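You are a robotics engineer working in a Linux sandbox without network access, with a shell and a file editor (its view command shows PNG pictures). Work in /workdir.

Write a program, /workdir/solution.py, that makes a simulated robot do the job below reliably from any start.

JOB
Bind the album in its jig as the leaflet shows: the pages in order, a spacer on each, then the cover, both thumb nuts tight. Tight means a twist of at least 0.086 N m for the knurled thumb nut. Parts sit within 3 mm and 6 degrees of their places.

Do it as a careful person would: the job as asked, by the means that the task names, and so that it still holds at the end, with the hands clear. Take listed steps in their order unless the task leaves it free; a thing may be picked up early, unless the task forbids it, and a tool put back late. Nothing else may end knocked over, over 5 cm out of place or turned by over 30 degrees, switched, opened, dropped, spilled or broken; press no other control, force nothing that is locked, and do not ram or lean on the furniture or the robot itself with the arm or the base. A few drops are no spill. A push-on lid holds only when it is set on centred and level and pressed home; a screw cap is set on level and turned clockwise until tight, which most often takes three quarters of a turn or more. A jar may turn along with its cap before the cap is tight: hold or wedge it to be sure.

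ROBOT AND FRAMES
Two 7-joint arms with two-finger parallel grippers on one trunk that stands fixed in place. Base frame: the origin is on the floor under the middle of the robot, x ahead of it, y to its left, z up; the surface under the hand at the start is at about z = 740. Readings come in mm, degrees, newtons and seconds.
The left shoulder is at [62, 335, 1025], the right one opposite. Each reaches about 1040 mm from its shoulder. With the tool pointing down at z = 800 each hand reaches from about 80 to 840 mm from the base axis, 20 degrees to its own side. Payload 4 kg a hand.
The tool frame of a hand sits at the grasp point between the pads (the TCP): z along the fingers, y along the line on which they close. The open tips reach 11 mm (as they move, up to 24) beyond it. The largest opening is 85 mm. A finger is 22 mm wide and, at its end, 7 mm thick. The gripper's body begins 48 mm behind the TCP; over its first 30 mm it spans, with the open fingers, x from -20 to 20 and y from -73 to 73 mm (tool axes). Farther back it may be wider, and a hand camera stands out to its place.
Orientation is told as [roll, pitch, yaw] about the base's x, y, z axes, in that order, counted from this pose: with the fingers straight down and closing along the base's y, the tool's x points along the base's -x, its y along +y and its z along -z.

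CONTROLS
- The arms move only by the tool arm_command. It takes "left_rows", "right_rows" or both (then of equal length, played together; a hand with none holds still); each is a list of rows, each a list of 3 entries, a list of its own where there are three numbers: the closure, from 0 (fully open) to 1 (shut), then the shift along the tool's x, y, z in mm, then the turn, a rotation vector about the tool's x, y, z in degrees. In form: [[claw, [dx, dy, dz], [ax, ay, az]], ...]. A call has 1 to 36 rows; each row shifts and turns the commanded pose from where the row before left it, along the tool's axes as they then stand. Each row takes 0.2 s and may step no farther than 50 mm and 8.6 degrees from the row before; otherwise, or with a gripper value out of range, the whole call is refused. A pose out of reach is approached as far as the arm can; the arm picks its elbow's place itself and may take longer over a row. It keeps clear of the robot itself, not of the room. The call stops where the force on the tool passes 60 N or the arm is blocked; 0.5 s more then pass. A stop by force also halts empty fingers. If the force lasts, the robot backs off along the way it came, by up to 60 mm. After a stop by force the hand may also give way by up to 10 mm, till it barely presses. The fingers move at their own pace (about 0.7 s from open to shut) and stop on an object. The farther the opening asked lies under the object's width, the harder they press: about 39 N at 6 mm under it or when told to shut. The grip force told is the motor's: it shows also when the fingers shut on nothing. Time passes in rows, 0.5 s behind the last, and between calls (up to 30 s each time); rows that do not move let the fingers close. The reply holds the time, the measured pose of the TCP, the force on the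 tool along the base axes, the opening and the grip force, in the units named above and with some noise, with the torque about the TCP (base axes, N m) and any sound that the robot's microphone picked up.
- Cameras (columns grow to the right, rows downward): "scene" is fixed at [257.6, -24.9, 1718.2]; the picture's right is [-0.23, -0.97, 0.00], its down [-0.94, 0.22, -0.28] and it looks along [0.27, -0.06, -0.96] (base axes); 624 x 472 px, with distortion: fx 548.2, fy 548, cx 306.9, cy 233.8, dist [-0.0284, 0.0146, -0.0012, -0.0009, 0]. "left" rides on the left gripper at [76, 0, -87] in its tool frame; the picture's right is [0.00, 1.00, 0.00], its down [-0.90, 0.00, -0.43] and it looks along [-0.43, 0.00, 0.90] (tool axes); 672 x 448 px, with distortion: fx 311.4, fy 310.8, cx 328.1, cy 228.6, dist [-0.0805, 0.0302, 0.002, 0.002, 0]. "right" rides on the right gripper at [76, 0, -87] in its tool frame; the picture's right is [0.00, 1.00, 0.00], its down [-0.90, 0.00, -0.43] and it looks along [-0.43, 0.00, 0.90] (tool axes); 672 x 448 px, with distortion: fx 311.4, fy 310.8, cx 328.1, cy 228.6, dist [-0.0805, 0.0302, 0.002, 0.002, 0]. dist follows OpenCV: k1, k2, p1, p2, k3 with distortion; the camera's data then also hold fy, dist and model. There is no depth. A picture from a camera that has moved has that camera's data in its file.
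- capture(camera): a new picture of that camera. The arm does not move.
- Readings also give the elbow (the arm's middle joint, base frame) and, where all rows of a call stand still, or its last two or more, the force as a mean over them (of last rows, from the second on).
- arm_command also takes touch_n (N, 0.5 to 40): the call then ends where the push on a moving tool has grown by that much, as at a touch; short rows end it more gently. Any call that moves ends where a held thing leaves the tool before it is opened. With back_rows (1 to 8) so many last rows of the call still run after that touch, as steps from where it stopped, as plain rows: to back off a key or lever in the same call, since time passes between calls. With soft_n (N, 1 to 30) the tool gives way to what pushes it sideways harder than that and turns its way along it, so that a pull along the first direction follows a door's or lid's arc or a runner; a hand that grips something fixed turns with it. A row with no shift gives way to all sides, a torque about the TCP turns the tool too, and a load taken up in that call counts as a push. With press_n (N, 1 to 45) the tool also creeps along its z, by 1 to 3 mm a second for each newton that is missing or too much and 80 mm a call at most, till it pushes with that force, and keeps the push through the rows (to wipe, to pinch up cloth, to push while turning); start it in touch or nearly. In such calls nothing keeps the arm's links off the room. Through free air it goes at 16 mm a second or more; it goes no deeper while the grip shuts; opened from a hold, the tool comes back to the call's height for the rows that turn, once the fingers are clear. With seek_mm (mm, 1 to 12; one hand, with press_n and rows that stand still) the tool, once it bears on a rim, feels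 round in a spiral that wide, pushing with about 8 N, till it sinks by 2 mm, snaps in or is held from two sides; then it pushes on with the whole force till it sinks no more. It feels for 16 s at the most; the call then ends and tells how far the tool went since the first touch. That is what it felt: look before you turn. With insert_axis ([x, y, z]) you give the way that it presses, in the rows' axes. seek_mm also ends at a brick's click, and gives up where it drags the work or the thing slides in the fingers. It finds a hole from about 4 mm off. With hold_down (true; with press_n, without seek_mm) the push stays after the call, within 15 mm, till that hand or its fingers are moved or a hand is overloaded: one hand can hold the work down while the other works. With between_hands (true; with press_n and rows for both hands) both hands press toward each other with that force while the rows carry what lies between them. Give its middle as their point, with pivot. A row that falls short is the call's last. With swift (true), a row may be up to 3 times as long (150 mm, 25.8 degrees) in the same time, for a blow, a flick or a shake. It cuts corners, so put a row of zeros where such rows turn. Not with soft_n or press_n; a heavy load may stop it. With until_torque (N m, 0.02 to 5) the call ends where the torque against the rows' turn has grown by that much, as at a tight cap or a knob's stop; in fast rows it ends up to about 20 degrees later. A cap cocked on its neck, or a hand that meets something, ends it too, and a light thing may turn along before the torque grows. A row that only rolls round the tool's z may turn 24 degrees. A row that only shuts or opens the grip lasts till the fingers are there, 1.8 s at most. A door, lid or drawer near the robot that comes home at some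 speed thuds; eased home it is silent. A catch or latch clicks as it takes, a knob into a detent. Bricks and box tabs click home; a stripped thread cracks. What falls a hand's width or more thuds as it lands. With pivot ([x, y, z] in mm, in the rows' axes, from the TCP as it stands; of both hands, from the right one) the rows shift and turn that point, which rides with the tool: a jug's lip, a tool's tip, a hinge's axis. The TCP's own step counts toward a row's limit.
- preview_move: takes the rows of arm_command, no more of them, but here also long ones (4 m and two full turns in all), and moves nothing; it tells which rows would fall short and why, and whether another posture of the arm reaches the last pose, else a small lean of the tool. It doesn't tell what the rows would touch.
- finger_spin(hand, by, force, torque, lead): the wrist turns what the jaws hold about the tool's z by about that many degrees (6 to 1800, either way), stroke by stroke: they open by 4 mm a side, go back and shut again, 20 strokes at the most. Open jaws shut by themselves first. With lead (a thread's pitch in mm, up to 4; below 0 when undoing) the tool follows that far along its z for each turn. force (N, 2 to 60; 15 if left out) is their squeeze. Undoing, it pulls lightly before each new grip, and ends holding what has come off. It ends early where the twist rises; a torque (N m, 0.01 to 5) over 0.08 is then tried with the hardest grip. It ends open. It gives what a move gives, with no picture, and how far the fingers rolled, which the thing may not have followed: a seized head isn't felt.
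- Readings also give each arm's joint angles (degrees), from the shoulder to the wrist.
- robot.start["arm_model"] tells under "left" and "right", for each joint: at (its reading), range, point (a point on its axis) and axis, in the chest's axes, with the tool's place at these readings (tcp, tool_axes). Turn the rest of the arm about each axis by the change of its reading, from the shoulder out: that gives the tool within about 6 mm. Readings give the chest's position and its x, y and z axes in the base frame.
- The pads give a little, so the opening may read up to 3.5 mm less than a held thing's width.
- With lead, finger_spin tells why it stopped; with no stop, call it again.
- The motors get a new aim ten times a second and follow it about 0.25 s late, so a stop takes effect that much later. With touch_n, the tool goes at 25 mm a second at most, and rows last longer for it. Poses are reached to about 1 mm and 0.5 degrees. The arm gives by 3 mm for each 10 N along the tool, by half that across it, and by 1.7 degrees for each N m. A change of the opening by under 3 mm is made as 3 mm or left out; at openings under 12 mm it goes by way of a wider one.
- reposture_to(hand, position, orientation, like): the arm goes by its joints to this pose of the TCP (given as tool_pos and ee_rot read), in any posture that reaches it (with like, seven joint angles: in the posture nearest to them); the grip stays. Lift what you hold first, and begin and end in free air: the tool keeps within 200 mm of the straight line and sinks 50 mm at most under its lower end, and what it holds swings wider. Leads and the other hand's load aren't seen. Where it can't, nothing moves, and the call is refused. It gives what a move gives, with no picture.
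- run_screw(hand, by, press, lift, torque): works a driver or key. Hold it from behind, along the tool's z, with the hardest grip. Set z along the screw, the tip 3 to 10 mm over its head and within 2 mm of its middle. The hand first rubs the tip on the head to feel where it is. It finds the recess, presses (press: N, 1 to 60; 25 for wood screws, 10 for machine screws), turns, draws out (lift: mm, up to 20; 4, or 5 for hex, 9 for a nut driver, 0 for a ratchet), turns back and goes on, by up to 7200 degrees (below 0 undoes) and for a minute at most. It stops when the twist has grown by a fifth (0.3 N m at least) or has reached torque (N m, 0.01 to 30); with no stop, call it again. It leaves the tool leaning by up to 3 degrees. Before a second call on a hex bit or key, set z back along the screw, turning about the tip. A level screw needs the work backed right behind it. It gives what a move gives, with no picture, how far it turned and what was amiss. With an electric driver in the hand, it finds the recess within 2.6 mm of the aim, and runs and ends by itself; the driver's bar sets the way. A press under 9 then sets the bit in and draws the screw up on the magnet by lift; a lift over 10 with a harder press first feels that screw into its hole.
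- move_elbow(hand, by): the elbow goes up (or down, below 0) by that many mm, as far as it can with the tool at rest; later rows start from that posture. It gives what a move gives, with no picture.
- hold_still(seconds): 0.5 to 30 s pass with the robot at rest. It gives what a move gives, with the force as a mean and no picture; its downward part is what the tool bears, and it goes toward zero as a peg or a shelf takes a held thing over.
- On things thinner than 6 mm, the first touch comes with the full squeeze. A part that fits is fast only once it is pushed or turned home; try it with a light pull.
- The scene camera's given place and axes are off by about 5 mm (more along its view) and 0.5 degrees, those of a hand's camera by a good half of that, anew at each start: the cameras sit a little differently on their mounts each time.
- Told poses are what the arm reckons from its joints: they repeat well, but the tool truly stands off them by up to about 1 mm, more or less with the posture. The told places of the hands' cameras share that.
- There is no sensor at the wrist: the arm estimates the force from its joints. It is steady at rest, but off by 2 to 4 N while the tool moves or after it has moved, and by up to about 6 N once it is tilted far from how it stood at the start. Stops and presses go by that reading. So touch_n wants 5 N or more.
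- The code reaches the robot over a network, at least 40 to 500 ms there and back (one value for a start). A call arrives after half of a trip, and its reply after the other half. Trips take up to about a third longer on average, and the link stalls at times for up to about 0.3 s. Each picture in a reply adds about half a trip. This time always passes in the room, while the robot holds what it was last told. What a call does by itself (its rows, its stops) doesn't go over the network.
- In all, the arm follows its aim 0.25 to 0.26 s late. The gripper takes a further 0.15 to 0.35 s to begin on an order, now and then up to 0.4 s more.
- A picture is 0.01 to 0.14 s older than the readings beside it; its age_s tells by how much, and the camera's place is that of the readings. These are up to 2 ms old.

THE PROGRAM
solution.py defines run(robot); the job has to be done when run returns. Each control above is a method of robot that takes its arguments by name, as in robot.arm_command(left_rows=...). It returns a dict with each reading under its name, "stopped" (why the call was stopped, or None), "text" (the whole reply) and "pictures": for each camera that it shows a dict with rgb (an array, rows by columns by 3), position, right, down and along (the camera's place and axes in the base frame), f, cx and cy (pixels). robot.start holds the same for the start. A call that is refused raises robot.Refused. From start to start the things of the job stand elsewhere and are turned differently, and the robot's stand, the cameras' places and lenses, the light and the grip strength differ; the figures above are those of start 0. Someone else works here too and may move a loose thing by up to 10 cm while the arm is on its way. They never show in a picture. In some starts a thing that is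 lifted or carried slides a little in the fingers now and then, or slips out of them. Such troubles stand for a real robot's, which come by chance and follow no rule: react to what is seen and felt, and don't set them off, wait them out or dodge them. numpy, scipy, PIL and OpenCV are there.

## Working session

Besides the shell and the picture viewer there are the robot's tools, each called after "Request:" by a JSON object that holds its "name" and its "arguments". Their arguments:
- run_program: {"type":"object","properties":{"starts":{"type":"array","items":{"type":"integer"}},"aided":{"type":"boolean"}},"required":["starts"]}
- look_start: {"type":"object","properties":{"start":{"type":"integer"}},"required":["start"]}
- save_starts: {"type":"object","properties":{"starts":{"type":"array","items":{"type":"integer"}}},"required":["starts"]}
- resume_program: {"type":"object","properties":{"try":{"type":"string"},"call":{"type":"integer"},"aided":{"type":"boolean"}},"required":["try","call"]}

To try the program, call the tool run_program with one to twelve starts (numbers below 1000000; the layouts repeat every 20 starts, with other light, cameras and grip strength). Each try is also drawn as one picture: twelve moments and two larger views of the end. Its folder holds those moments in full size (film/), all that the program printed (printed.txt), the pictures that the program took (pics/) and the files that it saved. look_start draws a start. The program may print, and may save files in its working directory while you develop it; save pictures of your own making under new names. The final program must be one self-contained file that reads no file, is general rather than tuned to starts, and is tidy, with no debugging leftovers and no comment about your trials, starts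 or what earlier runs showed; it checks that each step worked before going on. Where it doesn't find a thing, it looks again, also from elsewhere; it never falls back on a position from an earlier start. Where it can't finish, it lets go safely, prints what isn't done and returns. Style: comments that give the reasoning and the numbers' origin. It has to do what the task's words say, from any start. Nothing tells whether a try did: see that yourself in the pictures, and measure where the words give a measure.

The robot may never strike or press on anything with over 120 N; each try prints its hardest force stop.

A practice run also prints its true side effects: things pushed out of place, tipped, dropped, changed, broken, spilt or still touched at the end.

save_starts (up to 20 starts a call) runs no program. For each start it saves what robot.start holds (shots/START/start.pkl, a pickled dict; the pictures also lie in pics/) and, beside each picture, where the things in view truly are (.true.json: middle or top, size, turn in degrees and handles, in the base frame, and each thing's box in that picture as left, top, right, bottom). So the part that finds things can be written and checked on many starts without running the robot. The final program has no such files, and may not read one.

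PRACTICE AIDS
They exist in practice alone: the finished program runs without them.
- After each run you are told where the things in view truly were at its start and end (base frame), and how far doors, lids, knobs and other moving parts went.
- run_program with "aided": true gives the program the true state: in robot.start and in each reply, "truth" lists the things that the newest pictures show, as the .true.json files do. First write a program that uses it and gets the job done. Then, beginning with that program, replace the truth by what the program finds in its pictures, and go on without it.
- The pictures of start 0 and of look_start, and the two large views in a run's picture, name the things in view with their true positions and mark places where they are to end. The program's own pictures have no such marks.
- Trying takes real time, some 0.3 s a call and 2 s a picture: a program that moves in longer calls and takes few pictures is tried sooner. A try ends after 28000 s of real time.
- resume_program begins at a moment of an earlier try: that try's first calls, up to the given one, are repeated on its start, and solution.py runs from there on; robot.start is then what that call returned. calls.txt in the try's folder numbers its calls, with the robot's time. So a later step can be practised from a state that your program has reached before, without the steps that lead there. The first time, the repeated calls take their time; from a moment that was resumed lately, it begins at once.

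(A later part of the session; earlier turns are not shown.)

```bash
cd /workdir && cat mk.sh && wc -l src/*.py && cat src/a_see.py
```

```text
cat src/a_see.py src/b_move.py src/c_job.py "$@" > solution.py; python3 -c "import ast;ast.parse(open('solution.py').read())"; wc -l solution.py
  541 src/a_see.py
  174 src/b_move.py
  605 src/c_job.py
 1320 total
"""Bind the album: pages, spacers and cover onto the two posts, then both thumb nuts.

Everything is found with the hand cameras: first roughly, by colour in a picture
flattened onto the table, then exactly, by fitting the thing's edges. Lengths are
in mm and angles in degrees; a pose is a 4 x 4 matrix in the base frame.
"""
from collections import namedtuple
from contextlib import suppress
from itertools import product

import cv2
import numpy as np
from scipy.spatial.transform import Rotation


# ---------------------------------------------------------------- geometry

inverse = np.linalg.inv


def shift(x=0.0, y=0.0, z=0.0):
    pose = np.eye(4)
    pose[:3, 3] = x, y, z
    return pose


def turn(x=0.0, y=0.0, z=0.0):
    """The pose that turns by this rotation vector."""
    pose = np.eye(4)
    pose[:3, :3] = Rotation.from_rotvec([x, y, z], degrees=True).as_matrix()
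    return pose


def nudge(step):
    """The pose of three shifts and three turns."""
    return shift(*step[:3]) @ turn(*step[3:])


def step_between(a, b):
    """The three shifts and three turns that lead from one pose to the other."""
    step = inverse(a) @ b
    return np.r_[place(step), Rotation.from_matrix(step[:3, :3]).as_rotvec(degrees=True)]


def carry(pose, points):
    return np.asarray(points, float) @ pose[:3, :3].T + pose[:3, 3]


def place(pose):
    return pose[:3, 3]


def heading(pose):
    return np.degrees(np.arctan2(pose[1, 0], pose[0, 0]))


def tilt(pose):
    return np.degrees(np.arccos(np.clip(pose[2, 2], -1, 1)))


def level(position, yaw=0.0):
    return shift(*position) @ turn(z=yaw)


def unit(vectors):
    return vectors / np.maximum(np.linalg.norm(vectors, axis=-1, keepdims=True), 1e-9)


def half_turn(angle):
    """The same direction, counted from -180 to 180."""
    return (angle + 180) % 360 - 180


def apart(a, b):
    """Distance of two poses on the table's plane."""
    return np.linalg.norm(a[:2, 3] - b[:2, 3])


# ---------------------------------------------------------------- the things

# Colours are log ratios to the grey-blue mat, which cancels exposure and colour
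# cast: (red - green, blue - green, green) as measured in pictures of many lights,
# then the spread of each. Brass mirrors its surroundings, hence its wide spread.
MATERIALS = {
    "mat": ((0.0, 0.0, 0.0), (0.04, 0.04, 0.15)),
    "plate": ((0.02, -0.02, -0.45), (0.04, 0.04, 0.15)),
    "pink": ((0.40, 0.0, 0.2), (0.06, 0.05, 0.15)),
    "green": ((-0.13, -0.21, 0.52), (0.04, 0.05, 0.15)),
    "yellow": ((0.15, -0.68, 0.5), (0.05, 0.1, 0.12)),
    "teal": ((-0.55, -0.01, -0.24), (0.12, 0.06, 0.15)),
    "brown": ((0.37, -0.38, -0.27), (0.06, 0.05, 0.2)),
    "cream": ((0.11, -0.2, 0.5), (0.04, 0.07, 0.15)),
    "wood": ((0.21, -0.3, 0.25), (0.05, 0.05, 0.15)),
    "brass": ((0.26, -0.85, -0.2), (0.07, 0.2, 0.35)),
}


class Outline:
    """Points on the edges of something flat, with what lies inside of each.

    An edge weighs by the root of its length, so that two long edges alone (a rail)
    do not pass for a strip with ends and holes.
    """

    SPACING = 2.0

    def __init__(self):
        self.rows = []

    def line(self, a, b, z, wall, material):
        """An edge from a to b with the material on its left and a wall under it."""
        a, b = np.array(a, float), np.array(b, float)
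        count = max(2, int(np.linalg.norm(b - a) / self.SPACING))
        du, dv = unit(b - a)
        for s in (np.arange(count) + 0.5) / count:
            self.rows.append(([*(a + s * (b - a)), z], [dv, -du, 0], wall, material, count ** -0.5))

    def hole(self, u, wall, material):
        count = 20
        for a in np.arange(count) * 2 * np.pi / count:
            c, s = np.cos(a), np.sin(a)
            self.rows.append(([u + HOLE_RADIUS * c, HOLE_RADIUS * s, 0], [-c, -s, 0], wall, material, count ** -0.5))

    def edges(self, eye):
        """Points, tangents, outward normals, doubt (mm), materials and weights, as seen from eye.

        Where the wall under an edge shows, either of its rims may be the one that
        stands out, so the middle is taken and the wall's width counts as doubt.
        """
        points, normals, wall, materials, weights = (np.array(column) for column in zip(*self.rows))
        facing = np.maximum((unit(eye - points) * normals).sum(1), 0)
        points[:, 2] -= wall / 2 * (facing > 0)
        return points, np.cross([0, 0, 1], normals), normals, wall * facing / 2, materials, weights


def cylinder_edges(eye, u, radius, bottom, top):
    """The silhouette of an upright brass cylinder, in the form of Outline.edges."""
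    toward = eye[:2] - [u, 0]
    bearing = np.arctan2(toward[1], toward[0])
    graze = np.arccos(min(1.0, radius / np.linalg.norm(toward)))
    rows = []
    for a in np.linspace(-np.pi, np.pi, max(16, int(5 * radius)), endpoint=False):
        normal = np.array([np.cos(bearing + a), np.sin(bearing + a), 0])
        # Near side: the rim farther from the eye's height bounds the picture.
        for z, outward in ((top, 1), (bottom, -1)):
            if (abs(a) < graze) != (outward * (eye[2] - z) > 0):
                rows.append(([u, 0, z] + radius * normal, np.cross([0, 0, 1], normal),
                             normal + [0, 0, outward]))
    if graze > 0.3:
        for a in (bearing - graze, bearing + graze):
            normal = np.array([np.cos(a), np.sin(a), 0])
            for z in np.arange(bottom + 1, top, 2.0):
                rows.append(([u, 0, z] + radius * normal, [0, 0, 1], normal))
    points, tangents, normals = (np.array(column, float) for column in zip(*rows))
    return (points, tangents, normals, *(np.full(len(rows), value) for value in (0.1, "brass", len(rows) ** -0.5)))


def join_edges(*sets):
    return tuple(np.concatenate(column) for column in zip(*sets))


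# Measured on close pictures and by touch. A part's frame lies on its top face,
# midway between its holes; u (x) runs along the spine and v (y) points off it.
POST_U = 36.0
HOLE_RADIUS = 3.0
POST_RADIUS = 2.4
POST_HEIGHT = 26.0      # over the back cover
BACK_OVER_MAT = 12.0
RAIL_OVER_MAT = 10.0
PHOTO_HEIGHT = 3.0
PHOTO_V = (-42.0, -12.0)
NUT_RADIUS = 9.0
NUT_HEIGHT = 12.0


class Part:
    """A page, a spacer or the cover: a flat piece with two holes."""

    def __init__(self, name, material, thickness, half=58.0, low=-46.0, tab=None, band=None, holes=(-POST_U, POST_U)):
        self.name, self.thickness = name, thickness
        self.half, self.low, self.high, self.tab = half, low, 8.0, tab
        self.symmetric = low == -self.high
        self.has_photo = tab is not None
        spine = band or material
        self.outline = outline = Outline()
        r = 3.0   # the corners are rounded
        high = self.high

        def edge(a, b, inside):
            outline.line(a, b, 0, thickness, inside)

        edge((half - r, high), (r - half, high), spine)
        for u in holes:
            outline.hole(u, thickness, spine)
        ends = [(low + r, -10, material), (-8, high - r, band)] if band else [(low + r, high - r, material)]
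        for v0, v1, inside in ends:
            edge((half, v0), (half, v1), inside)
            edge((-half, v1), (-half, v0), inside)
        # Patches (material, u0, u1, v0, v1) make the template of the rough search.
        if self.has_photo:
            edge((r - half, low), (tab - 14, low), material)
            edge((tab + 14, low), (half - r, low), material)
            edge((tab - 10, low - 8), (tab + 10, low - 8), material)
            self.patches = [(material, -half, half, -11, high), (material, tab - 13, tab + 13, low - 8, low),
                            (material, -half, -44, low, high), (material, 44, half, low, high)]
        else:
            edge((r - half, low), (half - r, low), material)
            self.patches = [(spine, -half, half, -8, high)]
        if band:
            self.patches += [(material, -half, -34, low, -9), (material, 34, half, low, -9)]
        self.box = (-half, half, low - 8 * self.has_photo, high)
        self.corners = [(u, v, -thickness) for u in (-half, half) for v in (low, high)]
        self.middle = np.array([0, (low + high) / 2, 0])

    def edges(self, eye):
        return self.outline.edges(eye)

    def span(self, u):
        """From where to where in v the fingers meet the part when they stand at u."""
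        on_tab = self.has_photo and abs(u - self.tab) < 24
        return self.low - 8 * on_tab, self.high


class Jig:
    """The plate with its corner brackets, and the back cover with the posts."""

    name = "jig"
    symmetric = False
    middle = np.array([0, -19.0, 0])
    box = (-75, 75, -78, 40)
    patches = [("cream", -56, 56, -44, 6), ("plate", -75, 75, 17, 40), ("plate", -75, 75, -78, -55)]

    def __init__(self):
        self.outline = outline = Outline()
        for su in (-1, 1):
            for sv in (-1, 1):
                def edge(a, b, z, wall, material):
                    ends = [(su * u, sv * v - 19) for u, v in (a, b)]
                    outline.line(*ends[::su * sv], z, wall, material)
                edge((75.8, 0), (75.8, 58), -3.5, 9, "plate")
                edge((74, 59.7), (0, 59.7), -3.5, 9, "plate")
                edge((65.5, 9), (65.5, 33), -0.5, 3, "wood")
                edge((64, 34.5), (40, 34.5), -0.5, 3, "wood")
                edge((58, 0), (58, 6), 0, 3, "cream")
                edge((36, 27), (0, 27), 0, 3, "cream")

    def edges(self, eye):
        return join_edges(self.outline.edges(eye),
                          *(cylinder_edges(eye, u, POST_RADIUS, 0, POST_HEIGHT - 1.5) for u in (-POST_U, POST_U)))


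class Nut:
    """A thumb nut; its frame lies in its middle, z along its axis."""

    name = "nut"
    symmetric = True
    box = (-9, 9, -9, 9)
    patches = [("brass", -7, 7, -7, 7)]


JIG, NUT = Jig(), Nut()
PINK = Part("pink page", "pink", 2.0, tab=36.0)
GREEN = Part("green page", "green", 2.0, tab=0.0)
YELLOW = Part("yellow page", "yellow", 2.0, tab=-36.0)
SPACER = Part("spacer", "brown", 3.0, half=56.0, low=-8.0)
COVER = Part("cover", "teal", 3.0, band="brown")
ALBUM = Part("album", "teal", 3.0, band="brown", holes=())   # the cover with nuts over its holes
LEAFLET_ORDER = (PINK, SPACER, GREEN, SPACER, YELLOW, SPACER, COVER)


# ---------------------------------------------------------------- seeing

def fingertip(opening):
    """How far the tips reach beyond the TCP: they swing on 57 mm links, 11 to 24.3 mm."""
    return np.sqrt(57.15 ** 2 - (opening / 2 - 5.6) ** 2) - 32.85


def log_colour(rgb):
    """(red - green, blue - green, green) in logs; the 8 tames the grain of dark pixels."""
    r, g, b = np.moveaxis(np.log(np.asarray(rgb, np.float32) + 8), -1, 0)
    return np.stack([r - g, b - g, g], -1)


Match = namedtuple("Match", "points pixels across doubt weights due")
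Blob = namedtuple("Blob", "middle length width heading")


def plane(middle, half, cell):
    """Points on a level grid that reaches half cells either way."""
    steps = np.arange(-half, half + 1) * cell
    return np.stack(np.meshgrid(steps, steps, [0.0], indexing="ij"), -1)[:, :, 0] + middle


def camera_pose(picture):
    pose = shift(*picture["position"])
    axes = np.array([picture["right"], picture["down"], picture["along"]], float).T
    pose[:3, :3] = Rotation.from_matrix(axes).as_matrix()
    return pose


class View:
    """One picture of a hand camera. mount is that camera's error on its hand, shared by its views."""

    def __init__(self, picture, camera_in_tool, opening, mount):
        self.rgb = cv2.GaussianBlur(picture["rgb"].astype(np.float32), (0, 0), 0.7)
        self.focal = np.array([picture["f"], picture.get("fy", picture["f"])])
        self.centre = np.array([picture["cx"], picture["cy"]])
        self.distortion = np.array(picture.get("dist", np.zeros(5)), float)
        self.told, self.mount = camera_pose(picture), mount
        self.tool = self.told @ inverse(camera_in_tool)
        self.free = self.past_fingers(opening)
        self.colours = log_colour(self.rgb)
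        self.mat = self.mat_colour()
        self.likeness = self.material_maps()

    def camera(self, mount=None):
        return self.told @ nudge(self.mount if mount is None else mount)

    def project(self, points, mount=None):
        q = carry(inverse(self.camera(mount)), points)
        depth = np.maximum(q[..., 2], 1.0)
        x, y = q[..., 0] / depth, q[..., 1] / depth
        k1, k2, p1, p2, k3 = self.distortion
        r2 = np.minimum(x * x + y * y, 3.0)   # the lens model holds inside the picture only
        gain = 1 + r2 * (k1 + r2 * (k2 + r2 * k3))
        return np.stack([x * gain + 2 * p1 * x * y + p2 * (r2 + 2 * x * x),
                         y * gain + p1 * (r2 + 2 * y * y) + 2 * p2 * x * y], -1) * self.focal + self.centre

    @staticmethod
    def sample(image, pixels):
        pixels = np.clip(pixels, -9, 9999).astype(np.float32)
        return cv2.remap(image, pixels[..., 0], pixels[..., 1], cv2.INTER_LINEAR)

    def past_fingers(self, opening):
        """1 where the picture shows the room, 0 where it shows the gripper."""
        free = np.ones(self.rgb.shape[:2], np.float32)
        inner, tip = opening / 2, fingertip(opening)
        pad = [(x, inner + y, z) for x in (-11.5, 11.5) for y, z in
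               ((0, tip), (8.5, tip), (0, tip - 38), (15, tip - 38))]
        links = [(x, y, z) for x in (-20, 20) for y, z in
                 ((inner + 2, tip - 40), (inner + 28, tip - 40), (5, -62), (75, -62))]
        for side in (-1, 1):
            for solid in (pad, links):
                corners = self.project(carry(self.tool, np.array(solid) * [1, side, 1]))
                cv2.fillConvexPoly(free, cv2.convexHull(corners.astype(np.int32)), 0)
        return cv2.erode(free, np.ones((5, 5), np.uint8), borderValue=0)

    def mat_colour(self):
        """The mat is the commonest hue among the bluer pixels of middling brightness."""
        colours = self.colours[::3, ::3][self.free[::3, ::3] > 0]
        colours = colours[colours[:, 2] > np.percentile(colours[:, 2], 90) - 0.7]
        warmth = colours[:, 0] - colours[:, 1]
        colours = colours[warmth < np.percentile(warmth, 90) - 0.2] if np.ptp(np.percentile(warmth, [10, 90])) > 0.25 else colours
        bins = np.arange(-0.5, 0.5, 0.02)
        counts = cv2.GaussianBlur(np.histogram2d(colours[:, 0], colours[:, 1], [bins, bins])[0], (0, 0), 1)
        hue = bins[list(np.unravel_index(counts.argmax(), counts.shape))] + 0.01
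        return np.median(colours[np.abs(colours[:, :2] - hue).max(1) < 0.04], 0)

    def material_maps(self):
        """For each material and pixel, 0 to 1: near its colour, and no nearer to another's.

        Each colour is tried in shade and in light, where a channel may run into white.
        """
        misfit = {}
        for material, (ratio, spread) in MATERIALS.items():
            red, blue, green = self.mat + ratio
            tries = []
            for light, white in ((-0.25, 255), (-0.1, 255), (0.05, 255), (0.05, 235)):
                rgb = np.exp(green + light + np.array([red, 0, blue])) - 8
                off = (self.colours - log_colour(np.clip(rgb, 0, white))) / np.float32(spread)
                tries.append(np.einsum("ijk,ijk->ij", off, off))
            misfit[material] = np.min(tries, 0)
        least = np.min(list(misfit.values()), 0)
        return {material: np.exp(-m / 18 - (m - least) / 4) * self.free for material, m in misfit.items()}

    def search(self, shape, around, radius):
        """Rough poses of a shape at the height of around, as (score, pose), the best first.

        The score is the share of the shape that has its colours, less the share of
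        a ring round it that has them too.
        """
        cell = 2.0 if radius < 150 or shape is NUT else 3.0
        u0, u1, v0, v1 = shape.box
        mid = np.array([(u0 + u1) / 2, (v0 + v1) / 2, 0])
        half = int((np.hypot(u1 - u0, v1 - v0) / 2 + 10) / cell)
        grid = plane(around, int(radius / cell) + half, cell)
        pixels = self.project(grid)
        maps = {m: self.sample(self.likeness[m], pixels) for m in {patch[0] for patch in shape.patches}}
        local = plane(0, half, cell)
        best, best_yaw = np.full(grid.shape[:2], -1.0, np.float32), np.zeros(grid.shape[:2])
        yaws = [0] if shape is NUT else range(-90, 90, 6) if shape.symmetric or shape is JIG else range(-180, 180, 6)
        for yaw in yaws:
            u, v, _ = np.moveaxis(carry(turn(z=-yaw), local) + mid, -1, 0)

            def within(a0, a1, b0, b1, margin=0):
                return (u >= a0 - margin) & (u <= a1 + margin) & (v >= b0 - margin) & (v <= b1 + margin)

            ring = within(*shape.box, 9) & ~within(*shape.box, 4)
            score = 0
            for material, image in maps.items():
                inside = np.any([within(*patch[1:]) for patch in shape.patches if patch[0] == material], 0)
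                template = inside / inside.sum() - (material != "plate") * ring / ring.sum()
                score = score + cv2.filter2D(image, -1, template.astype(np.float32), borderType=cv2.BORDER_CONSTANT) / len(maps)
            best_yaw[score > best] = yaw
            best = np.maximum(best, score)
        best[np.linalg.norm(grid - around, axis=-1) > radius] = -1
        found = []
        while best.max() > 0.25 and len(found) < 8:
            at = np.unravel_index(best.argmax(), best.shape)
            pose = level(grid[at], best_yaw[at]) @ shift(*-mid)
            found.append((best[at], pose))
            u, v, _ = np.moveaxis(carry(inverse(pose), grid) - mid, -1, 0)
            best[(np.abs(u) < (u1 - u0) * 0.8) & (np.abs(v) < (v1 - v0) * 0.8)] = -1
        return found

    def brass_blob(self, near):
        """The brass beside a point, flattened onto that point's height, or None.

        Brass lacks more blue than wood or card do even in shade (0.8 and up, against
        0.4). Where it mirrors a lamp it is white; other gaps are closed by taking the hull.
        """
        cell, half = 0.4, 80
        grid = plane(near, half, cell)
        pixels = self.project(grid)
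        _, blue, light = np.moveaxis(self.sample(self.colours, pixels) - self.mat, -1, 0)
        glint = (light > 0.4) & (self.sample(self.rgb, pixels)[..., 1] > 225)
        brass = ((blue < -0.57) | glint) & (self.sample(self.free, pixels) > 0.99)
        brass = cv2.morphologyEx(brass.astype(np.uint8), cv2.MORPH_OPEN, np.ones((3, 3), np.uint8))
        brass = cv2.morphologyEx(brass, cv2.MORPH_CLOSE, np.ones((9, 9), np.uint8))
        blobs = []
        for contour in cv2.findContours(brass.T.copy(), cv2.RETR_EXTERNAL, cv2.CHAIN_APPROX_SIMPLE)[0]:
            m = cv2.moments(cv2.convexHull(contour))
            if m["m00"] * cell ** 2 > 80:   # a post shows less, a nut twice that and more
                spread, axes = np.linalg.eigh(np.array([[m["mu20"], m["mu11"]], [m["mu11"], m["mu02"]]]) / m["m00"])
                width, length = 4 * cell * np.sqrt(spread)   # of the ellipse with these moments
                middle = grid[0, 0] + np.array([m["m10"], m["m01"], 0]) * cell / m["m00"]
                blobs.append(Blob(middle, length, width, np.degrees(np.arctan2(axes[1, 1], axes[0, 1]))))
        return min(blobs, key=lambda blob: np.linalg.norm(blob.middle - near), default=None)

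    def match(self, shape, pose, reach):
        """Look across each of the shape's edges, reach mm either way, for where its material ends.

        Gives the model points, the edge pixels found, their normals, their doubt in
        pixels, their weights, and the weight that a perfect match would have.
        """
        eye = place(inverse(pose) @ self.camera())
        points, tangents, normals, doubt, materials, weights = shape.edges(eye)
        pixels, ahead, outside = (self.project(carry(pose, p)) for p in (points, points + tangents, points + normals))
        across = unit(ahead - pixels) @ [[0, 1], [-1, 0]]
        across *= np.sign((across * (outside - pixels)).sum(1))[:, None]
        scale = self.focal[0] / np.linalg.norm(eye)   # pixels a mm
        span = max(2.0, reach * scale)
        offsets = np.arange(-np.ceil(span) - 3, np.ceil(span) + 3.1, 0.5)
        line = pixels[:, None] + offsets[None, :, None] * across[:, None]
        like = np.zeros(line.shape[:2], np.float32)
        for material in set(materials):
            like[materials == material] = self.sample(self.likeness[material], line[materials == material])
        rgb, free = self.sample(self.rgb, line), self.sample(self.free, line)
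        contrast = np.linalg.norm(rgb[:, 8:-4] - rgb[:, 4:-8], axis=-1)
        inner, outer = np.maximum(like[:, :-12], like[:, 2:-10]), like[:, 12:]
        offsets = offsets[6:-6]
        score = (np.sqrt(contrast) * inner * (1 - 0.7 * outer) * (free[:, 4:-8] * free[:, 8:-4] > 0.99)
                 * np.exp(-0.5 * (offsets / span) ** 2))
        # The colours choose the edge; the steepest spot beside it gives its place.
        near = np.abs(offsets - offsets[score.argmax(1)][:, None]) <= 1.5
        peak = (contrast * near).argmax(1)
        weight = np.maximum(contrast - 0.6 * contrast[np.arange(len(peak)), peak][:, None], 0)
        weight *= np.abs(offsets - offsets[peak][:, None]) <= 2
        offset = (weight * offsets).sum(1) / np.maximum(weight.sum(1), 1e-6)
        seen = free[:, free.shape[1] // 2] > 0.99
        good = seen & (score.max(1) > 0.7)
        # At least half of the outline has to be in view for a full mark.
        return Match(points[good], (pixels + offset[:, None] * across)[good], across[good],
                     np.hypot(0.35, doubt[good] * scale), weights[good], max(weights[seen].sum(), weights.sum() / 2))


ANYHOW = (20, 20, 20, 15, 15, 15)       # how far a fit may leave its guess: mm and degrees
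UPRIGHT = (20, 20, 20, 0.01, 0.01, 15)
FLAT = (20, 20, 0.01, 0.01, 0.01, 15)
FIXED = (0.001,) * 6
MOUNT_ERROR = np.array([3, 3, 3, 0.4, 0.4, 0.4])   # as the robot's description gives it


def fit(views, shape, guess, slack=ANYHOW, reaches=(6, 4, 2, 1, 1), calibrate=False):
    """The pose that lays the shape's edges on the pictures', and the share of them that agree.

    With calibrate, the camera's error on its mount is solved for as well, and kept.
    """
    mount = views[0].mount
    # All points of a picture share the error of the arm's told pose, some twenty
    # times what their number suggests; the mount's prior is raised to match.
    prior = np.r_[slack, MOUNT_ERROR / 20] if calibrate else np.array(slack, float)
    x = np.r_[np.zeros(6), mount] if calibrate else np.zeros(6)

    def posed(x):
        return guess @ shift(*shape.middle) @ nudge(x[:6]) @ shift(*-shape.middle)

    def misses(x):
        return np.concatenate([
            ((view.project(carry(posed(x), m.points), x[6:] if calibrate else None) - m.pixels) * m.across).sum(1) / m.doubt
            for view, m in zip(views, matches)])

    for reach in reaches:
        matches = [view.match(shape, posed(x), reach) for view in views]
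        if sum(len(m.points) for m in matches) < 12:
            return guess, 0.0
        for _ in range(4):
            miss = misses(x)
            slope = np.stack([(misses(x + 0.01 * e) - miss) / 0.01 for e in np.eye(len(x))], 1)
            weight = 1 / (1 + (miss / (1.5 * reach)) ** 2) ** 2
            x = x - np.linalg.solve(slope.T @ (slope * weight[:, None]) + np.diag(prior ** -2.0),
                                    slope.T @ (weight * miss) + x / prior ** 2)
        if calibrate:
            mount[:] = x[6:]
    agreed = np.concatenate([m.weights for m in matches])[np.abs(misses(x)) < 2.5]
    return posed(x), agreed.sum() / sum(m.due for m in matches)


def fit_nut(above, aside, near):
    """The pose of a nut from a picture straight above it and one from beside that, or None."""
    for _ in range(2):
        blobs = above.brass_blob(near), aside.brass_blob(near)
        if None in blobs:
            return None
        # The two rays through the blobs' middles cross in the nut's.
        rays = [place(view.camera()) - blob.middle for view, blob in zip((above, aside), blobs)]
        slopes = [ray / ray[2] for ray in rays]
        closing = slopes[0] - slopes[1]
        near = blobs[0].middle + slopes[0] * (closing @ (blobs[1].middle - blobs[0].middle)) / (closing @ closing)
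    blob = blobs[0]
    if not (14 < blob.length < 24 and blob.width > 9):
        return None
    # From above, a standing nut is round; a lying one is 18 by 12 and has its axis the short way.
    if blob.length > 1.22 * blob.width:
        return level(near, blob.heading + 90) @ turn(y=90)
    # On its cap, it shows the dark hole in its foot.
    top = plane(near + [0, 0, NUT_HEIGHT / 2], 14, 0.5)
    radius = np.linalg.norm(top - top[14, 14], axis=-1)
    light = np.mean([view.sample(view.colours, view.project(top))[..., 2] for view in (above, aside)], 0)
    on_cap = np.median(light[radius < 2]) < np.median(light[(radius > 4) & (radius < 6.5)]) - 0.25
    return shift(*near) @ turn(x=180 * on_cap)
```

```bash
cd /workdir && cat src/b_move.py
```

```text
# ---------------------------------------------------------------- moving

class Setback(Exception):
    """A step has failed; another look and another try may cure it."""


DOWN = turn(x=180)          # fingers down and closing along y, the camera on the far side
WRIST_BEHIND_TCP = 309.0    # from the arm's model, as is the shoulder's place
# The wrist gets from 243 to 733 mm from the shoulder. Nearly folded, the arm is apt to
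# swing into another posture, so it comes that near only where it must.
FOLDED, NEAR, FAR = 255.0, 300.0, 705.0
FINGER_HALF_WIDTH = 11.0
WIDE = 85.0
TOUCH = 6.0                 # N: just over the drift of the force estimate
POSTURE = [0, 20, 0, 90, 0, 70, 0]   # elbow up, and the wrist's roll in the middle of its range
STILL = [np.zeros(6)] * 2   # rows in which the lagging arm comes to rest


def pointing(yaw=0.0, lean=0.0):
    """The tool's attitude. A lean tips the fingers toward the camera's side and draws the wrist back."""
    return turn(z=yaw) @ DOWN @ turn(y=lean)


def raised(pose, by):
    return shift(z=by) @ pose


def at_height(pose, z):
    return raised(pose, z - pose[2, 3])


def tip_height(tool, opening):
    """The height of the fingers' lowest corner."""
    return min(carry(tool, [(sx * FINGER_HALF_WIDTH, sy * (opening / 2 + 3), fingertip(opening))
                            for sx in (-1, 1) for sy in (-1, 1)])[:, 2])


def tool_yaw(tool):
    return np.degrees(np.arctan2(tool[0, 1], -tool[1, 1]))


class Hand:
    def __init__(self, robot, name, readings):
        self.robot, self.name, self.readings = robot, name, readings
        self.side = 1 if name == "left" else -1
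        self.shoulder = np.array([62, 335 * self.side, 1025])
        self.park = shift(330, 480 * self.side, 1050) @ DOWN
        self.camera_in_tool = inverse(self.pose) @ camera_pose(readings["pictures"][name])
        self.mount = np.zeros(6)
        self.asked = WIDE       # the opening last ordered
        self.load = None        # the pose, in the tool's frame, of what should be in the fingers
        self.load_width = 0.0
        self.astray = True      # the arm's posture is unknown, or has just failed to give a pose

    def reading(self, key):
        return self.readings[f"{self.name}_{key}"]

    def note(self, reply):
        self.readings.update(reply)
        return reply["stopped"]

    @property
    def pose(self):
        pose = shift(*self.reading("tool_pos"))
        # The robot counts its angles from the pose with the camera on the near side.
        pose[:3, :3] = Rotation.from_euler("xyz", self.reading("ee_rot"), degrees=True).as_matrix() @ np.diag([-1, 1, -1])
        return pose

    @property
    def holding(self):
        """The pads give by up to 3.5 mm; fingers that have closed on air stand narrower."""
        return self.load is not None and abs(self.reading("width") - self.load_width) < 3.5

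    @property
    def twisted(self):
        """Has one of the joints that roll the shoulder, the upper arm or the forearm wandered off?"""
        return np.abs(self.reading("joint angles")[0:6:2]).max() > 90

    def wrist(self, pose):
        """Where the wrist is, from the shoulder, with the tool at this pose."""
        return carry(pose, [0, 0, -WRIST_BEHIND_TCP]) - self.shoulder

    def reaches(self, *poses, near=NEAR):
        return all(near < np.linalg.norm(self.wrist(pose)) < FAR for pose in poses)

    def camera_at(self, eye, attitude):
        """The tool's pose, in this attitude, that has the camera at eye."""
        return shift(*(eye - place(attitude @ self.camera_in_tool))) @ attitude

    def look(self):
        picture = self.robot.capture(camera=self.name)["pictures"][self.name]
        return View(picture, self.camera_in_tool, self.reading("width"), self.mount)

    def play(self, steps, **options):
        """Run rows, each a shift and a turn in the tool's axes; tells why they stopped, if they did."""
        closure = float(np.clip(1 - self.asked / WIDE, 0, 1))
        rows = [[closure, [float(v) for v in step[:3]], [float(v) for v in step[3:]]] for step in steps]
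        stopped = None
        while rows and not stopped:
            stopped = self.note(self.robot.arm_command(**{f"{self.name}_rows": rows[:36]}, **options))
            del rows[:36]
        if self.load is not None and not self.holding:
            raise Setback("the fingers do not hold it")
        return stopped

    def path(self, goals, stride):
        """Poses a row apart on straight lines. The yaw goes the way round that keeps the last joint in range."""
        poses = [self.pose]
        roll = -self.side * self.reading("joint angles")[6]   # counted so that it grows with the yaw
        for goal in goals:
            here = poses[-1]
            yaw = tool_yaw(here)
            swing = half_turn(roll + tool_yaw(goal) - yaw) - roll
            roll += swing
            start, end = (turn(z=-tool_yaw(pose)) @ shift(*-place(pose)) @ pose for pose in (here, goal))
            tipping, way = step_between(start, end)[3:], place(goal) - place(here)
            count = int(max(np.linalg.norm(way) / stride, (abs(swing) + np.linalg.norm(tipping)) / 8.4)) + 1
            poses += [level(place(here) + s * way, yaw + s * swing) @ start @ turn(*s * tipping)
                      for s in np.arange(1, count + 1) / count]
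        return poses

    def steps_through(self, goals, stride):
        """Rows along the path, which is bent outward where it would pass close by the shoulder."""
        poses = self.path(goals, stride)
        wrists = np.array([self.wrist(pose) for pose in poses])
        near = min(NEAR, *np.linalg.norm(wrists[[0, -1]], axis=1)) - 10
        out = wrists * [1, 1, 0]
        lack = np.sqrt(np.maximum(near ** 2 - wrists[:, 2] ** 2, 0)) - np.linalg.norm(out, axis=1)
        bends = unit(out) * np.maximum(lack, 0)[:, None]
        poses = self.path([shift(*bend) @ pose for bend, pose in zip(bends[1:], poses[1:])], stride)
        return [step_between(a, b) for a, b in zip(poses, poses[1:])]

    def miss(self, goal):
        """How far the tool is from a pose; a degree counts as a millimetre."""
        return np.linalg.norm(step_between(self.pose, goal).reshape(2, 3), axis=1).max()

    def move(self, *goals, stride=45.0, opening=None, within=2.0):
        """Go through free air. A move lands within about 1 mm, a long one worse; a poor landing is made again."""
        if opening is not None:
            self.asked = opening
        for _ in range(4):
            stopped = self.play(self.steps_through(goals, stride) + STILL)
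            goals = goals[-1:]
            if stopped or self.miss(goals[0]) < within:
                break
        if stopped or self.miss(goals[0]) > 2.0:
            self.astray = True
            raise Setback(f"the {self.name} arm did not get there ({stopped or 'out of reach'})")

    def feel(self, goal, force=TOUCH):
        """Creep down toward a pose; true if something was touched on the way.

        The arm lags, so a touch in the last few millimetres shows only as a shortfall.
        """
        stopped = self.play(self.steps_through([goal], 2.0), touch_n=force)
        return stopped is not None or self.pose[2, 3] > goal[2, 3] + 2

    def open(self, opening):
        self.asked, self.load = min(opening, WIDE), None
        self.play(STILL)

    def grip(self, pose, width):
        """Close on the thing at this pose; from 6 mm under its width on, the fingers press with their full force."""
        self.asked, self.load, self.load_width = width - 8, inverse(self.pose) @ pose, width
        self.play(np.zeros((3, 6)))

    def take_posture(self):
        """Swing round by the joints, high up and well clear of the other arm and the leaflet."""
        spot = [400, 370 * self.side, 1050]
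        self.play(self.steps_through([raised(self.pose, 40), shift(*(spot - place(self.pose))) @ self.pose], 45.0))
        self.note(self.robot.reposture_to(hand=self.name, position=spot, orientation=[0, 0, 180], like=POSTURE))
        self.astray = False
```

```bash
cd /workdir && sed -n 1,330p src/c_job.py
```

```text
# ---------------------------------------------------------------- the job

TABLE_Z = 740.0             # roughly; the jig's height is then felt
MAT_THICKNESS = 8.0
MAT_U, MAT_V = (-205, 125), (-419, 381)   # the mat's extent in the jig's frame
LEANS = (0, 12, 20, 28)
GRIP_UNDER = 4.0            # how far the tips go below a part that lies free
OVERTRAVEL = 8.0            # how far a touch is aimed beyond its mark: the arm lags and gives
EXACT = 0.45                # mm: a landing good enough for the posts
# The tips of the posts guide a hole from about 1.4 mm off; after a miss, spots that far away are tried.
AIMS = ((0, 0), (0, 0), (1.2, 0), (-1.2, 0), (0, 1.2), (0, -1.2))
NUT_WIDTH = 2 * NUT_RADIUS
NUT_ENTRY = 3.0             # a nut sinks this far onto the post before its thread takes
TIPS_OVER_FOOT = 3.5        # the pads creep 2 mm down a nut that they push on
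THREAD_PITCH = 0.8          # M5
STROKE_YAW, STROKE = 150.0, 240.0   # the right wrist rolls freely from 150 down to -90 degrees
HOLD_DOWN = 8.0             # N: keeps the loose album from riding up over the jig's 3 mm brackets
TIPPING_YAW = 90.0          # the right wrist then leans out to its own side
TIGHT = 0.17                # N m: twice what is asked, as the wrist's estimate is coarse
TRIES = 12


def on_its_side(nut):
    return 45 < tilt(nut) < 135


class Job:
    def __init__(self, robot):
        self.robot = robot
        readings = dict(robot.start)
        self.left, self.right = Hand(robot, "left", readings), Hand(robot, "right", readings)
        self.jig = None         # on the back cover's top, midway between the posts
        self.stacked = []
        self.fastened = []      # the u of each post whose nut is tight
        self.overviews = []     # the pictures of the last survey
        self.sightings = {}     # for each shape, the rough poses that they show
        self.last_seen = None   # where the thing now in work is believed to be
        self.failed_grips = []

    # ---- heights and places

    @property
    def mat_z(self):
        return self.jig[2, 3] - BACK_OVER_MAT

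    @property
    def post_top(self):
        return self.jig[2, 3] + POST_HEIGHT

    @property
    def stack_top(self):
        return self.jig[2, 3] + sum(part.thickness for part in self.stacked)

    def in_jig(self, pose):
        return place(inverse(self.jig) @ pose)

    def floor_under(self, point):
        u, v, _ = carry(inverse(self.jig), point)
        return self.mat_z - MAT_THICKNESS * (not (MAT_U[0] < u < MAT_U[1] and MAT_V[0] < v < MAT_V[1]))

    def post(self, u):
        return level(carry(self.jig, (u, 0, POST_HEIGHT)))

    def can_take(self, hand, *tools):
        """In reach, and with the camera well short of the leaflet, which rises some 200 mm behind the posts."""
        return hand.reaches(*tools, near=FOLDED) and all(self.in_jig(tool @ hand.camera_in_tool)[0] < 150 for tool in tools)

    def bring(self, hand, goal, opening=WIDE):
        """Take an empty hand to a pose over the work, the other one out of its way."""
        other = self.left if hand is self.right else self.right
        if apart(other.pose, other.park) > 30:
            other.move(raised(other.pose, 40), other.park)
        hand.move(goal, opening=opening)

    def rise(self, hand):
        """Straight up, till the fingers clear the posts and any nut on them."""
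        lack = self.post_top + NUT_HEIGHT + 8 - tip_height(hand.pose, 0)
        if lack > 0:
            hand.move(raised(hand.pose, lack), stride=15)

    def overlook(self, hand, target, height, leans=(15, 25, 35, 45)):
        """A picture from this far above, the target in the middle of what the fingers leave free."""
        for lean in leans:
            back = height * np.tan(np.radians(lean - 11))   # that middle is 11 degrees off the tool's z
            goal = hand.camera_at(np.array(target) + [-back, 0, height], pointing(lean=lean))
            if hand.reaches(goal):
                break
        self.bring(hand, goal)
        return hand.look()

    def feel_height(self, spot, highest, lowest, force=TOUCH):
        """Come down on a spot with the right hand's shut fingers, and give the height at which they touch."""
        hand, opening = self.right, 0.0
        attitude = shift(*spot[:2]) @ pointing(heading(self.jig)) @ shift(z=-fingertip(opening))
        self.bring(hand, raised(attitude, max(highest + 6, self.post_top + NUT_HEIGHT + 8)), opening)
        hand.move(raised(attitude, highest + 6), stride=15)
        touched = hand.feel(raised(attitude, lowest - OVERTRAVEL), force)
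        height = tip_height(hand.pose, opening)
        self.rise(hand)
        if not touched:
            raise Setback("nothing was felt where something should be")
        return height

    # ---- the jig and the cameras

    def find_jig(self):
        """Find the posts, and with them how the right camera sits on its hand."""
        hand = self.right
        height = TABLE_Z + MAT_THICKNESS + BACK_OVER_MAT
        for x, y in ((560, -130), (450, 50), (620, -330), (620, 0), (420, -330)):
            hand.mount[:] = 0
            view = self.overlook(hand, (x, y, height), 460, leans=(20, 35))
            for score, guess in view.search(JIG, np.array([x, y, height]), 280)[:2]:
                if score > 0.45 and self.measure_jig(guess):
                    return True
        raise Setback("the jig was not found")

    def measure_jig(self, guess):
        hand, views = self.right, []
        # Seen from three sides, an error of the camera's place circles round the true spot.
        for yaw in (0, -90, 90):
            self.bring(hand, guess @ shift(0, -10, 72) @ pointing(yaw))
            views.append(hand.look())
            if len(views) == 1:
                near, share = fit(views, JIG, guess, UPRIGHT, reaches=(10, 6, 4, 2, 1))
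                if share < 0.4:
                    return False
                guess = at_height(near, guess[2, 3])
        pose, share = fit(views, JIG, guess, FLAT, calibrate=True)
        if share < 0.6:
            return False
        # No turn about the vertical shows the camera's error in height; a touch does.
        self.jig = pose
        felt = self.feel_height(carry(pose, JIG.middle), pose[2, 3] + 5, pose[2, 3] - 10)
        self.jig, _ = fit(views, JIG, at_height(pose, felt), FLAT, calibrate=True)
        return True

    def calibrate_left(self):
        """The jig's place is known by now, so a look at it, while it is bare, tells how the left camera sits."""
        hand, views = self.left, []
        hand.mount[:] = 0
        for height, sideways in ((60, 0), (100, 50)):
            goals = [self.jig @ shift(0, sideways - 10, height) @ pointing(lean=lean) for lean in (*LEANS, 36)]
            self.bring(hand, next((goal for goal in goals if hand.reaches(goal)), goals[-1]))
            views.append(hand.look())
        return fit(views, JIG, self.jig, FIXED, reaches=(10, 6, 4, 2, 1, 1), calibrate=True)[1] > 0.45

    # ---- finding loose things

    def sight(self, view, shape, around, radius):
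        """Rough poses of a shape, less what only looks like it: the cover's brown band, the floor."""
        covers = [pose for score, pose in view.search(COVER, around, radius + 25) if score > 0.5] if shape is SPACER else []
        return [(score, pose) for score, pose in view.search(shape, around, radius)
                if score > 0.35 and all(apart(pose, cover) > 12 for cover in covers)
                and MAT_U[0] - 30 < self.in_jig(pose)[0] < MAT_U[1] + 80 and abs(self.in_jig(pose)[1]) < 600]

    def survey(self, sought, variant):
        """Note the rough places of the thing sought and of those needed later, from above each half of the mat."""
        found = {shape: [] for shape in (sought, *LEAFLET_ORDER[len(self.stacked):], NUT)}
        u, height = ((-50, 370), (-10, 300), (-110, 330))[variant % 3]
        self.overviews = []
        for v in (-210, 170):
            target = carry(self.jig, (u, v, 0))
            self.overviews.append(self.overlook(self.right, target, height))
            for shape in found:
                found[shape] += self.sight(self.overviews[-1], shape, target - [0, 0, 6 * (shape is NUT)], 330)
        for shape, sightings in found.items():
            best = max([score for score, _ in sightings], default=0)
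            # Of the convincing ones, what lies nearest to the jig comes first: it may be in the way.
            sightings.sort(key=lambda s: apart(s[1], self.jig) if s[0] > 0.75 * best and shape is SPACER else 1e4 - s[0])
            self.sightings[shape] = []
            for _, pose in sightings:
                if all(apart(pose, other) > 15 for other in self.sightings[shape]):
                    self.sightings[shape].append(pose)

    def locate(self, shape):
        """The exact pose of one such thing, the picture that shows it, and the hand that took that."""
        inspect = self.inspect_nut if shape is NUT else self.inspect_part
        for variant in range(4):
            while self.last_seen is not None or self.sightings.get(shape):
                guess = self.sightings[shape].pop(0) if self.last_seen is None else self.last_seen
                self.last_seen = None
                # It may have been moved or have bounced: go on till it lies right under the camera.
                for _ in range(3):
                    found = inspect(shape, guess)
                    if found is None:
                        break
                    if apart(found[0], guess) < 12:
                        self.last_seen = found[0]
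                        return found
                    guess = found[0]
            if variant < 3:
                self.survey(shape, variant)
        raise Setback(f"no {shape.name} was found")

    # ---- pages, spacers and cover

    def grip_pose(self, part, lean, u=0.0, by_photo=False):
        """The tool's pose in the part's frame, and the width between the fingers."""
        low, high = PHOTO_V if by_photo else part.span(u)
        depth = 2.0 if by_photo else part.thickness + GRIP_UNDER
        corner = FINGER_HALF_WIDTH * np.sin(np.radians(abs(lean)))
        # A leaning finger holds with its lower corner, so that is brought toward the middle.
        tips = shift(u + lean / 7, (low + high) / 2, corner - depth) @ pointing(lean=lean)
        return tips @ shift(z=-fingertip(high - low)), high - low

    def choose_hand(self, part, pose, only=None):
        """The hand and the least lean with which both the part and the posts are in reach."""
        # On a bare top, upright fingertips ride up over a 2 mm edge; a corner of theirs does not.
        on_rails = tilt(pose) < 4 and abs(pose[2, 3] - part.thickness - self.mat_z - RAIL_OVER_MAT) < 4
        least = 0 if on_rails and not self.failed_grips else 12
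        for hand, leans in ((self.right, LEANS[:3]), (self.left, LEANS), (self.right, (*LEANS[3:], -12))):
            for lean in leans:
                grip, _ = self.grip_pose(part, lean)
                tools = raised(pose @ grip, 55), raised(self.jig @ grip, 55)
                if only in (None, hand) and abs(lean) >= least and self.can_take(hand, *tools):
                    return hand, lean
        raise Setback(f"the {part.name} lies out of reach")

    def fit_part(self, view, part, guess):
        """A part that has fallen may lie at any height and aslant, so poor fits are begun again."""
        slack = (20, 20, 20, 3, 15, 15) if part.symmetric else ANYHOW   # a narrow strip hardly shows its roll
        eye = place(view.camera())
        middle = carry(guess, part.middle)
        best = guess, 0.0
        for roll, pitch in ((0, 0), (0, 12), (0, -12)) + ((22, 0), (-22, 0)) * (not part.symmetric):
            for z in (middle[2], self.mat_z + 3, self.post_top - 8):
                centre = eye + (middle - eye) * (z - eye[2]) / (middle[2] - eye[2])
                start = level(centre, heading(guess)) @ turn(roll, pitch) @ shift(*-part.middle)
                pose, share = fit([view], part, start, slack, reaches=(7, 5, 3, 2, 1, 1))
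                # Something narrower, like a rail, fits only where it would reach into the mat.
                if share > best[1] and all(corner[2] > self.floor_under(corner) - 6 for corner in carry(pose, part.corners)):
                    best = pose, share
                if best[1] > (0.85 if apart(best[0], self.jig) > 3 else 0.65):   # the posts hide some of the holes
                    return best
        return best

    def inspect_part(self, part, guess):
        guess = level(place(guess), heading(guess))
        hand, lean = self.choose_hand(part, guess)
        over = guess @ self.grip_pose(part, lean)[0]
        self.bring(hand, at_height(over, max(over[2, 3] + 55, self.post_top + 45)))
        view = hand.look()
        sightings = self.sight(view, part, carry(guess, part.middle), 125)
        for _, rough in sorted(sightings, key=lambda s: apart(s[1], guess) / 300 - s[0])[:3]:
            pose, share = self.fit_part(view, part, rough)
            if share > 0.6:
                return pose, view, hand
        return None

    def clutter(self, view, tool, opening, floor=("mat", "plate")):
        """The share of the fingers' landing places that is not bare floor."""
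        spots = [(x, side * (opening / 2 + y), fingertip(opening))
                 for x in range(-12, 13, 2) for y in (-2, 1, 4, 7) for side in (-1, 1)]
        pixels = view.project(carry(tool, spots))[None]
        return 1 - np.minimum(2 * sum(view.sample(view.likeness[m], pixels) for m in floor), 1).mean()

    def close_in(self, hand, goal, pose, width, top):
        """Lower the open fingers round the thing at pose, whose top is at this height, and grip it."""
        opening = width + 10
        hand.move(at_height(goal, hand.pose[2, 3]), opening=opening)
        hand.move(raised(goal, top + 4 - tip_height(goal, opening)), stride=15)
        if hand.feel(goal):
            if tip_height(hand.pose, opening) > top + 1.5:
                raise Setback("a finger came down on something")
            # The tips rest on what the thing lies on; a light push keeps them down as they close.
            hand.play([np.r_[hand.pose[:3, :3].T @ [0, 0, -1.2], 0, 0, 0]])
        hand.grip(pose, width)

    def pick_part(self, hand, part, pose, view):
        """Grip the part where the fingers have most room, and lift it."""
        _, lean = self.choose_hand(part, pose, only=hand)
        if tilt(pose) < 3:
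            pose = level(place(pose), heading(pose))
        costs = {(0, True): 0.3} if part.has_photo else {}
        for u in (0, -8, 8, -16, 16, -24, 24):
            grip, width = self.grip_pose(part, lean, u)
            astride_tab = part.has_photo and 4 < abs(u - part.tab) < 28
            costs[u, False] = self.clutter(view, pose @ grip, width + 10) + abs(u) / 80 + astride_tab
        choice = min(costs, key=lambda c: costs[c] + 0.6 * self.failed_grips.count(c))
        grip, width = self.grip_pose(part, lean, *choice)
        self.failed_grips.append(choice)
        top = carry(pose, (choice[0], part.middle[1], PHOTO_HEIGHT * choice[1]))[2]
        self.close_in(hand, pose @ grip, pose, width, top)
        self.failed_grips.pop()
        hand.load[1, 3] = inverse(grip)[1, 3]   # the fingers have centred the part between them
        lowest = min(tip_height(hand.pose, width), *carry(pose, part.corners)[:, 2])
        hand.move(raised(hand.pose, max(self.post_top + 6 - lowest, 5)), stride=12)

    def see_in_hand(self, hand, part):
        """Note the part's pose in the hand as it is now: it may have slid."""
        view = hand.look()
        guess = view.tool @ hand.load
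        slack = (20, 20, 20, 1, 15, 15) if part.symmetric else ANYHOW
        pose, share = fit([view], part, guess, slack)
        for step in ((8, 0, 0, 0, 0, 0), (-8, 0, 0, 0, 0, 0), (0, 0, 0, 0, 10, 0), (0, 0, 0, 0, -10, 0)):
            if share < 0.8:
                again = fit([view], part, guess @ nudge(step), slack, reaches=(10, 6, 4, 2, 1, 1))
                pose, share = max((pose, share), again, key=lambda f: f[1])
        if share < 0.55:
            raise Setback(f"the {part.name} is not seen in the hand")
        hand.load = inverse(view.tool) @ pose

    def thread_on_posts(self, hand, part):
        """Lower the held part over both posts and let it go there."""
        width = hand.load_width

        def tool_for(underside, aim):
            return at_height(self.jig @ shift(*aim), underside + part.thickness) @ inverse(hand.load)

        self.see_in_hand(hand, part)
        for aim in AIMS:
            hang = max(-tip_height(tool_for(0, aim), width), 0)   # of the fingertips below the part
            hand.move(tool_for(self.post_top + hang + 4, aim), stride=35)
            self.see_in_hand(hand, part)
            hand.move(tool_for(self.post_top + 3, aim), within=EXACT)
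            # The fingertips stop short of the stack and its photo; the part slides down the rest.
            floor = self.stack_top + (PHOTO_HEIGHT if part is SPACER else 0)
            hand.feel(tool_for(floor + 1 + hang, aim))
            if (hand.pose @ hand.load)[2, 3] - part.thickness < self.post_top - 3:
                hand.open(width + 8)
                self.last_seen = at_height(self.jig, self.stack_top + part.thickness)
                self.rise(hand)
                return
            hand.move(raised(hand.pose, 8), stride=10)
        raise Setback(f"the {part.name} does not go over the posts")

    def is_in_line(self, pose):
```

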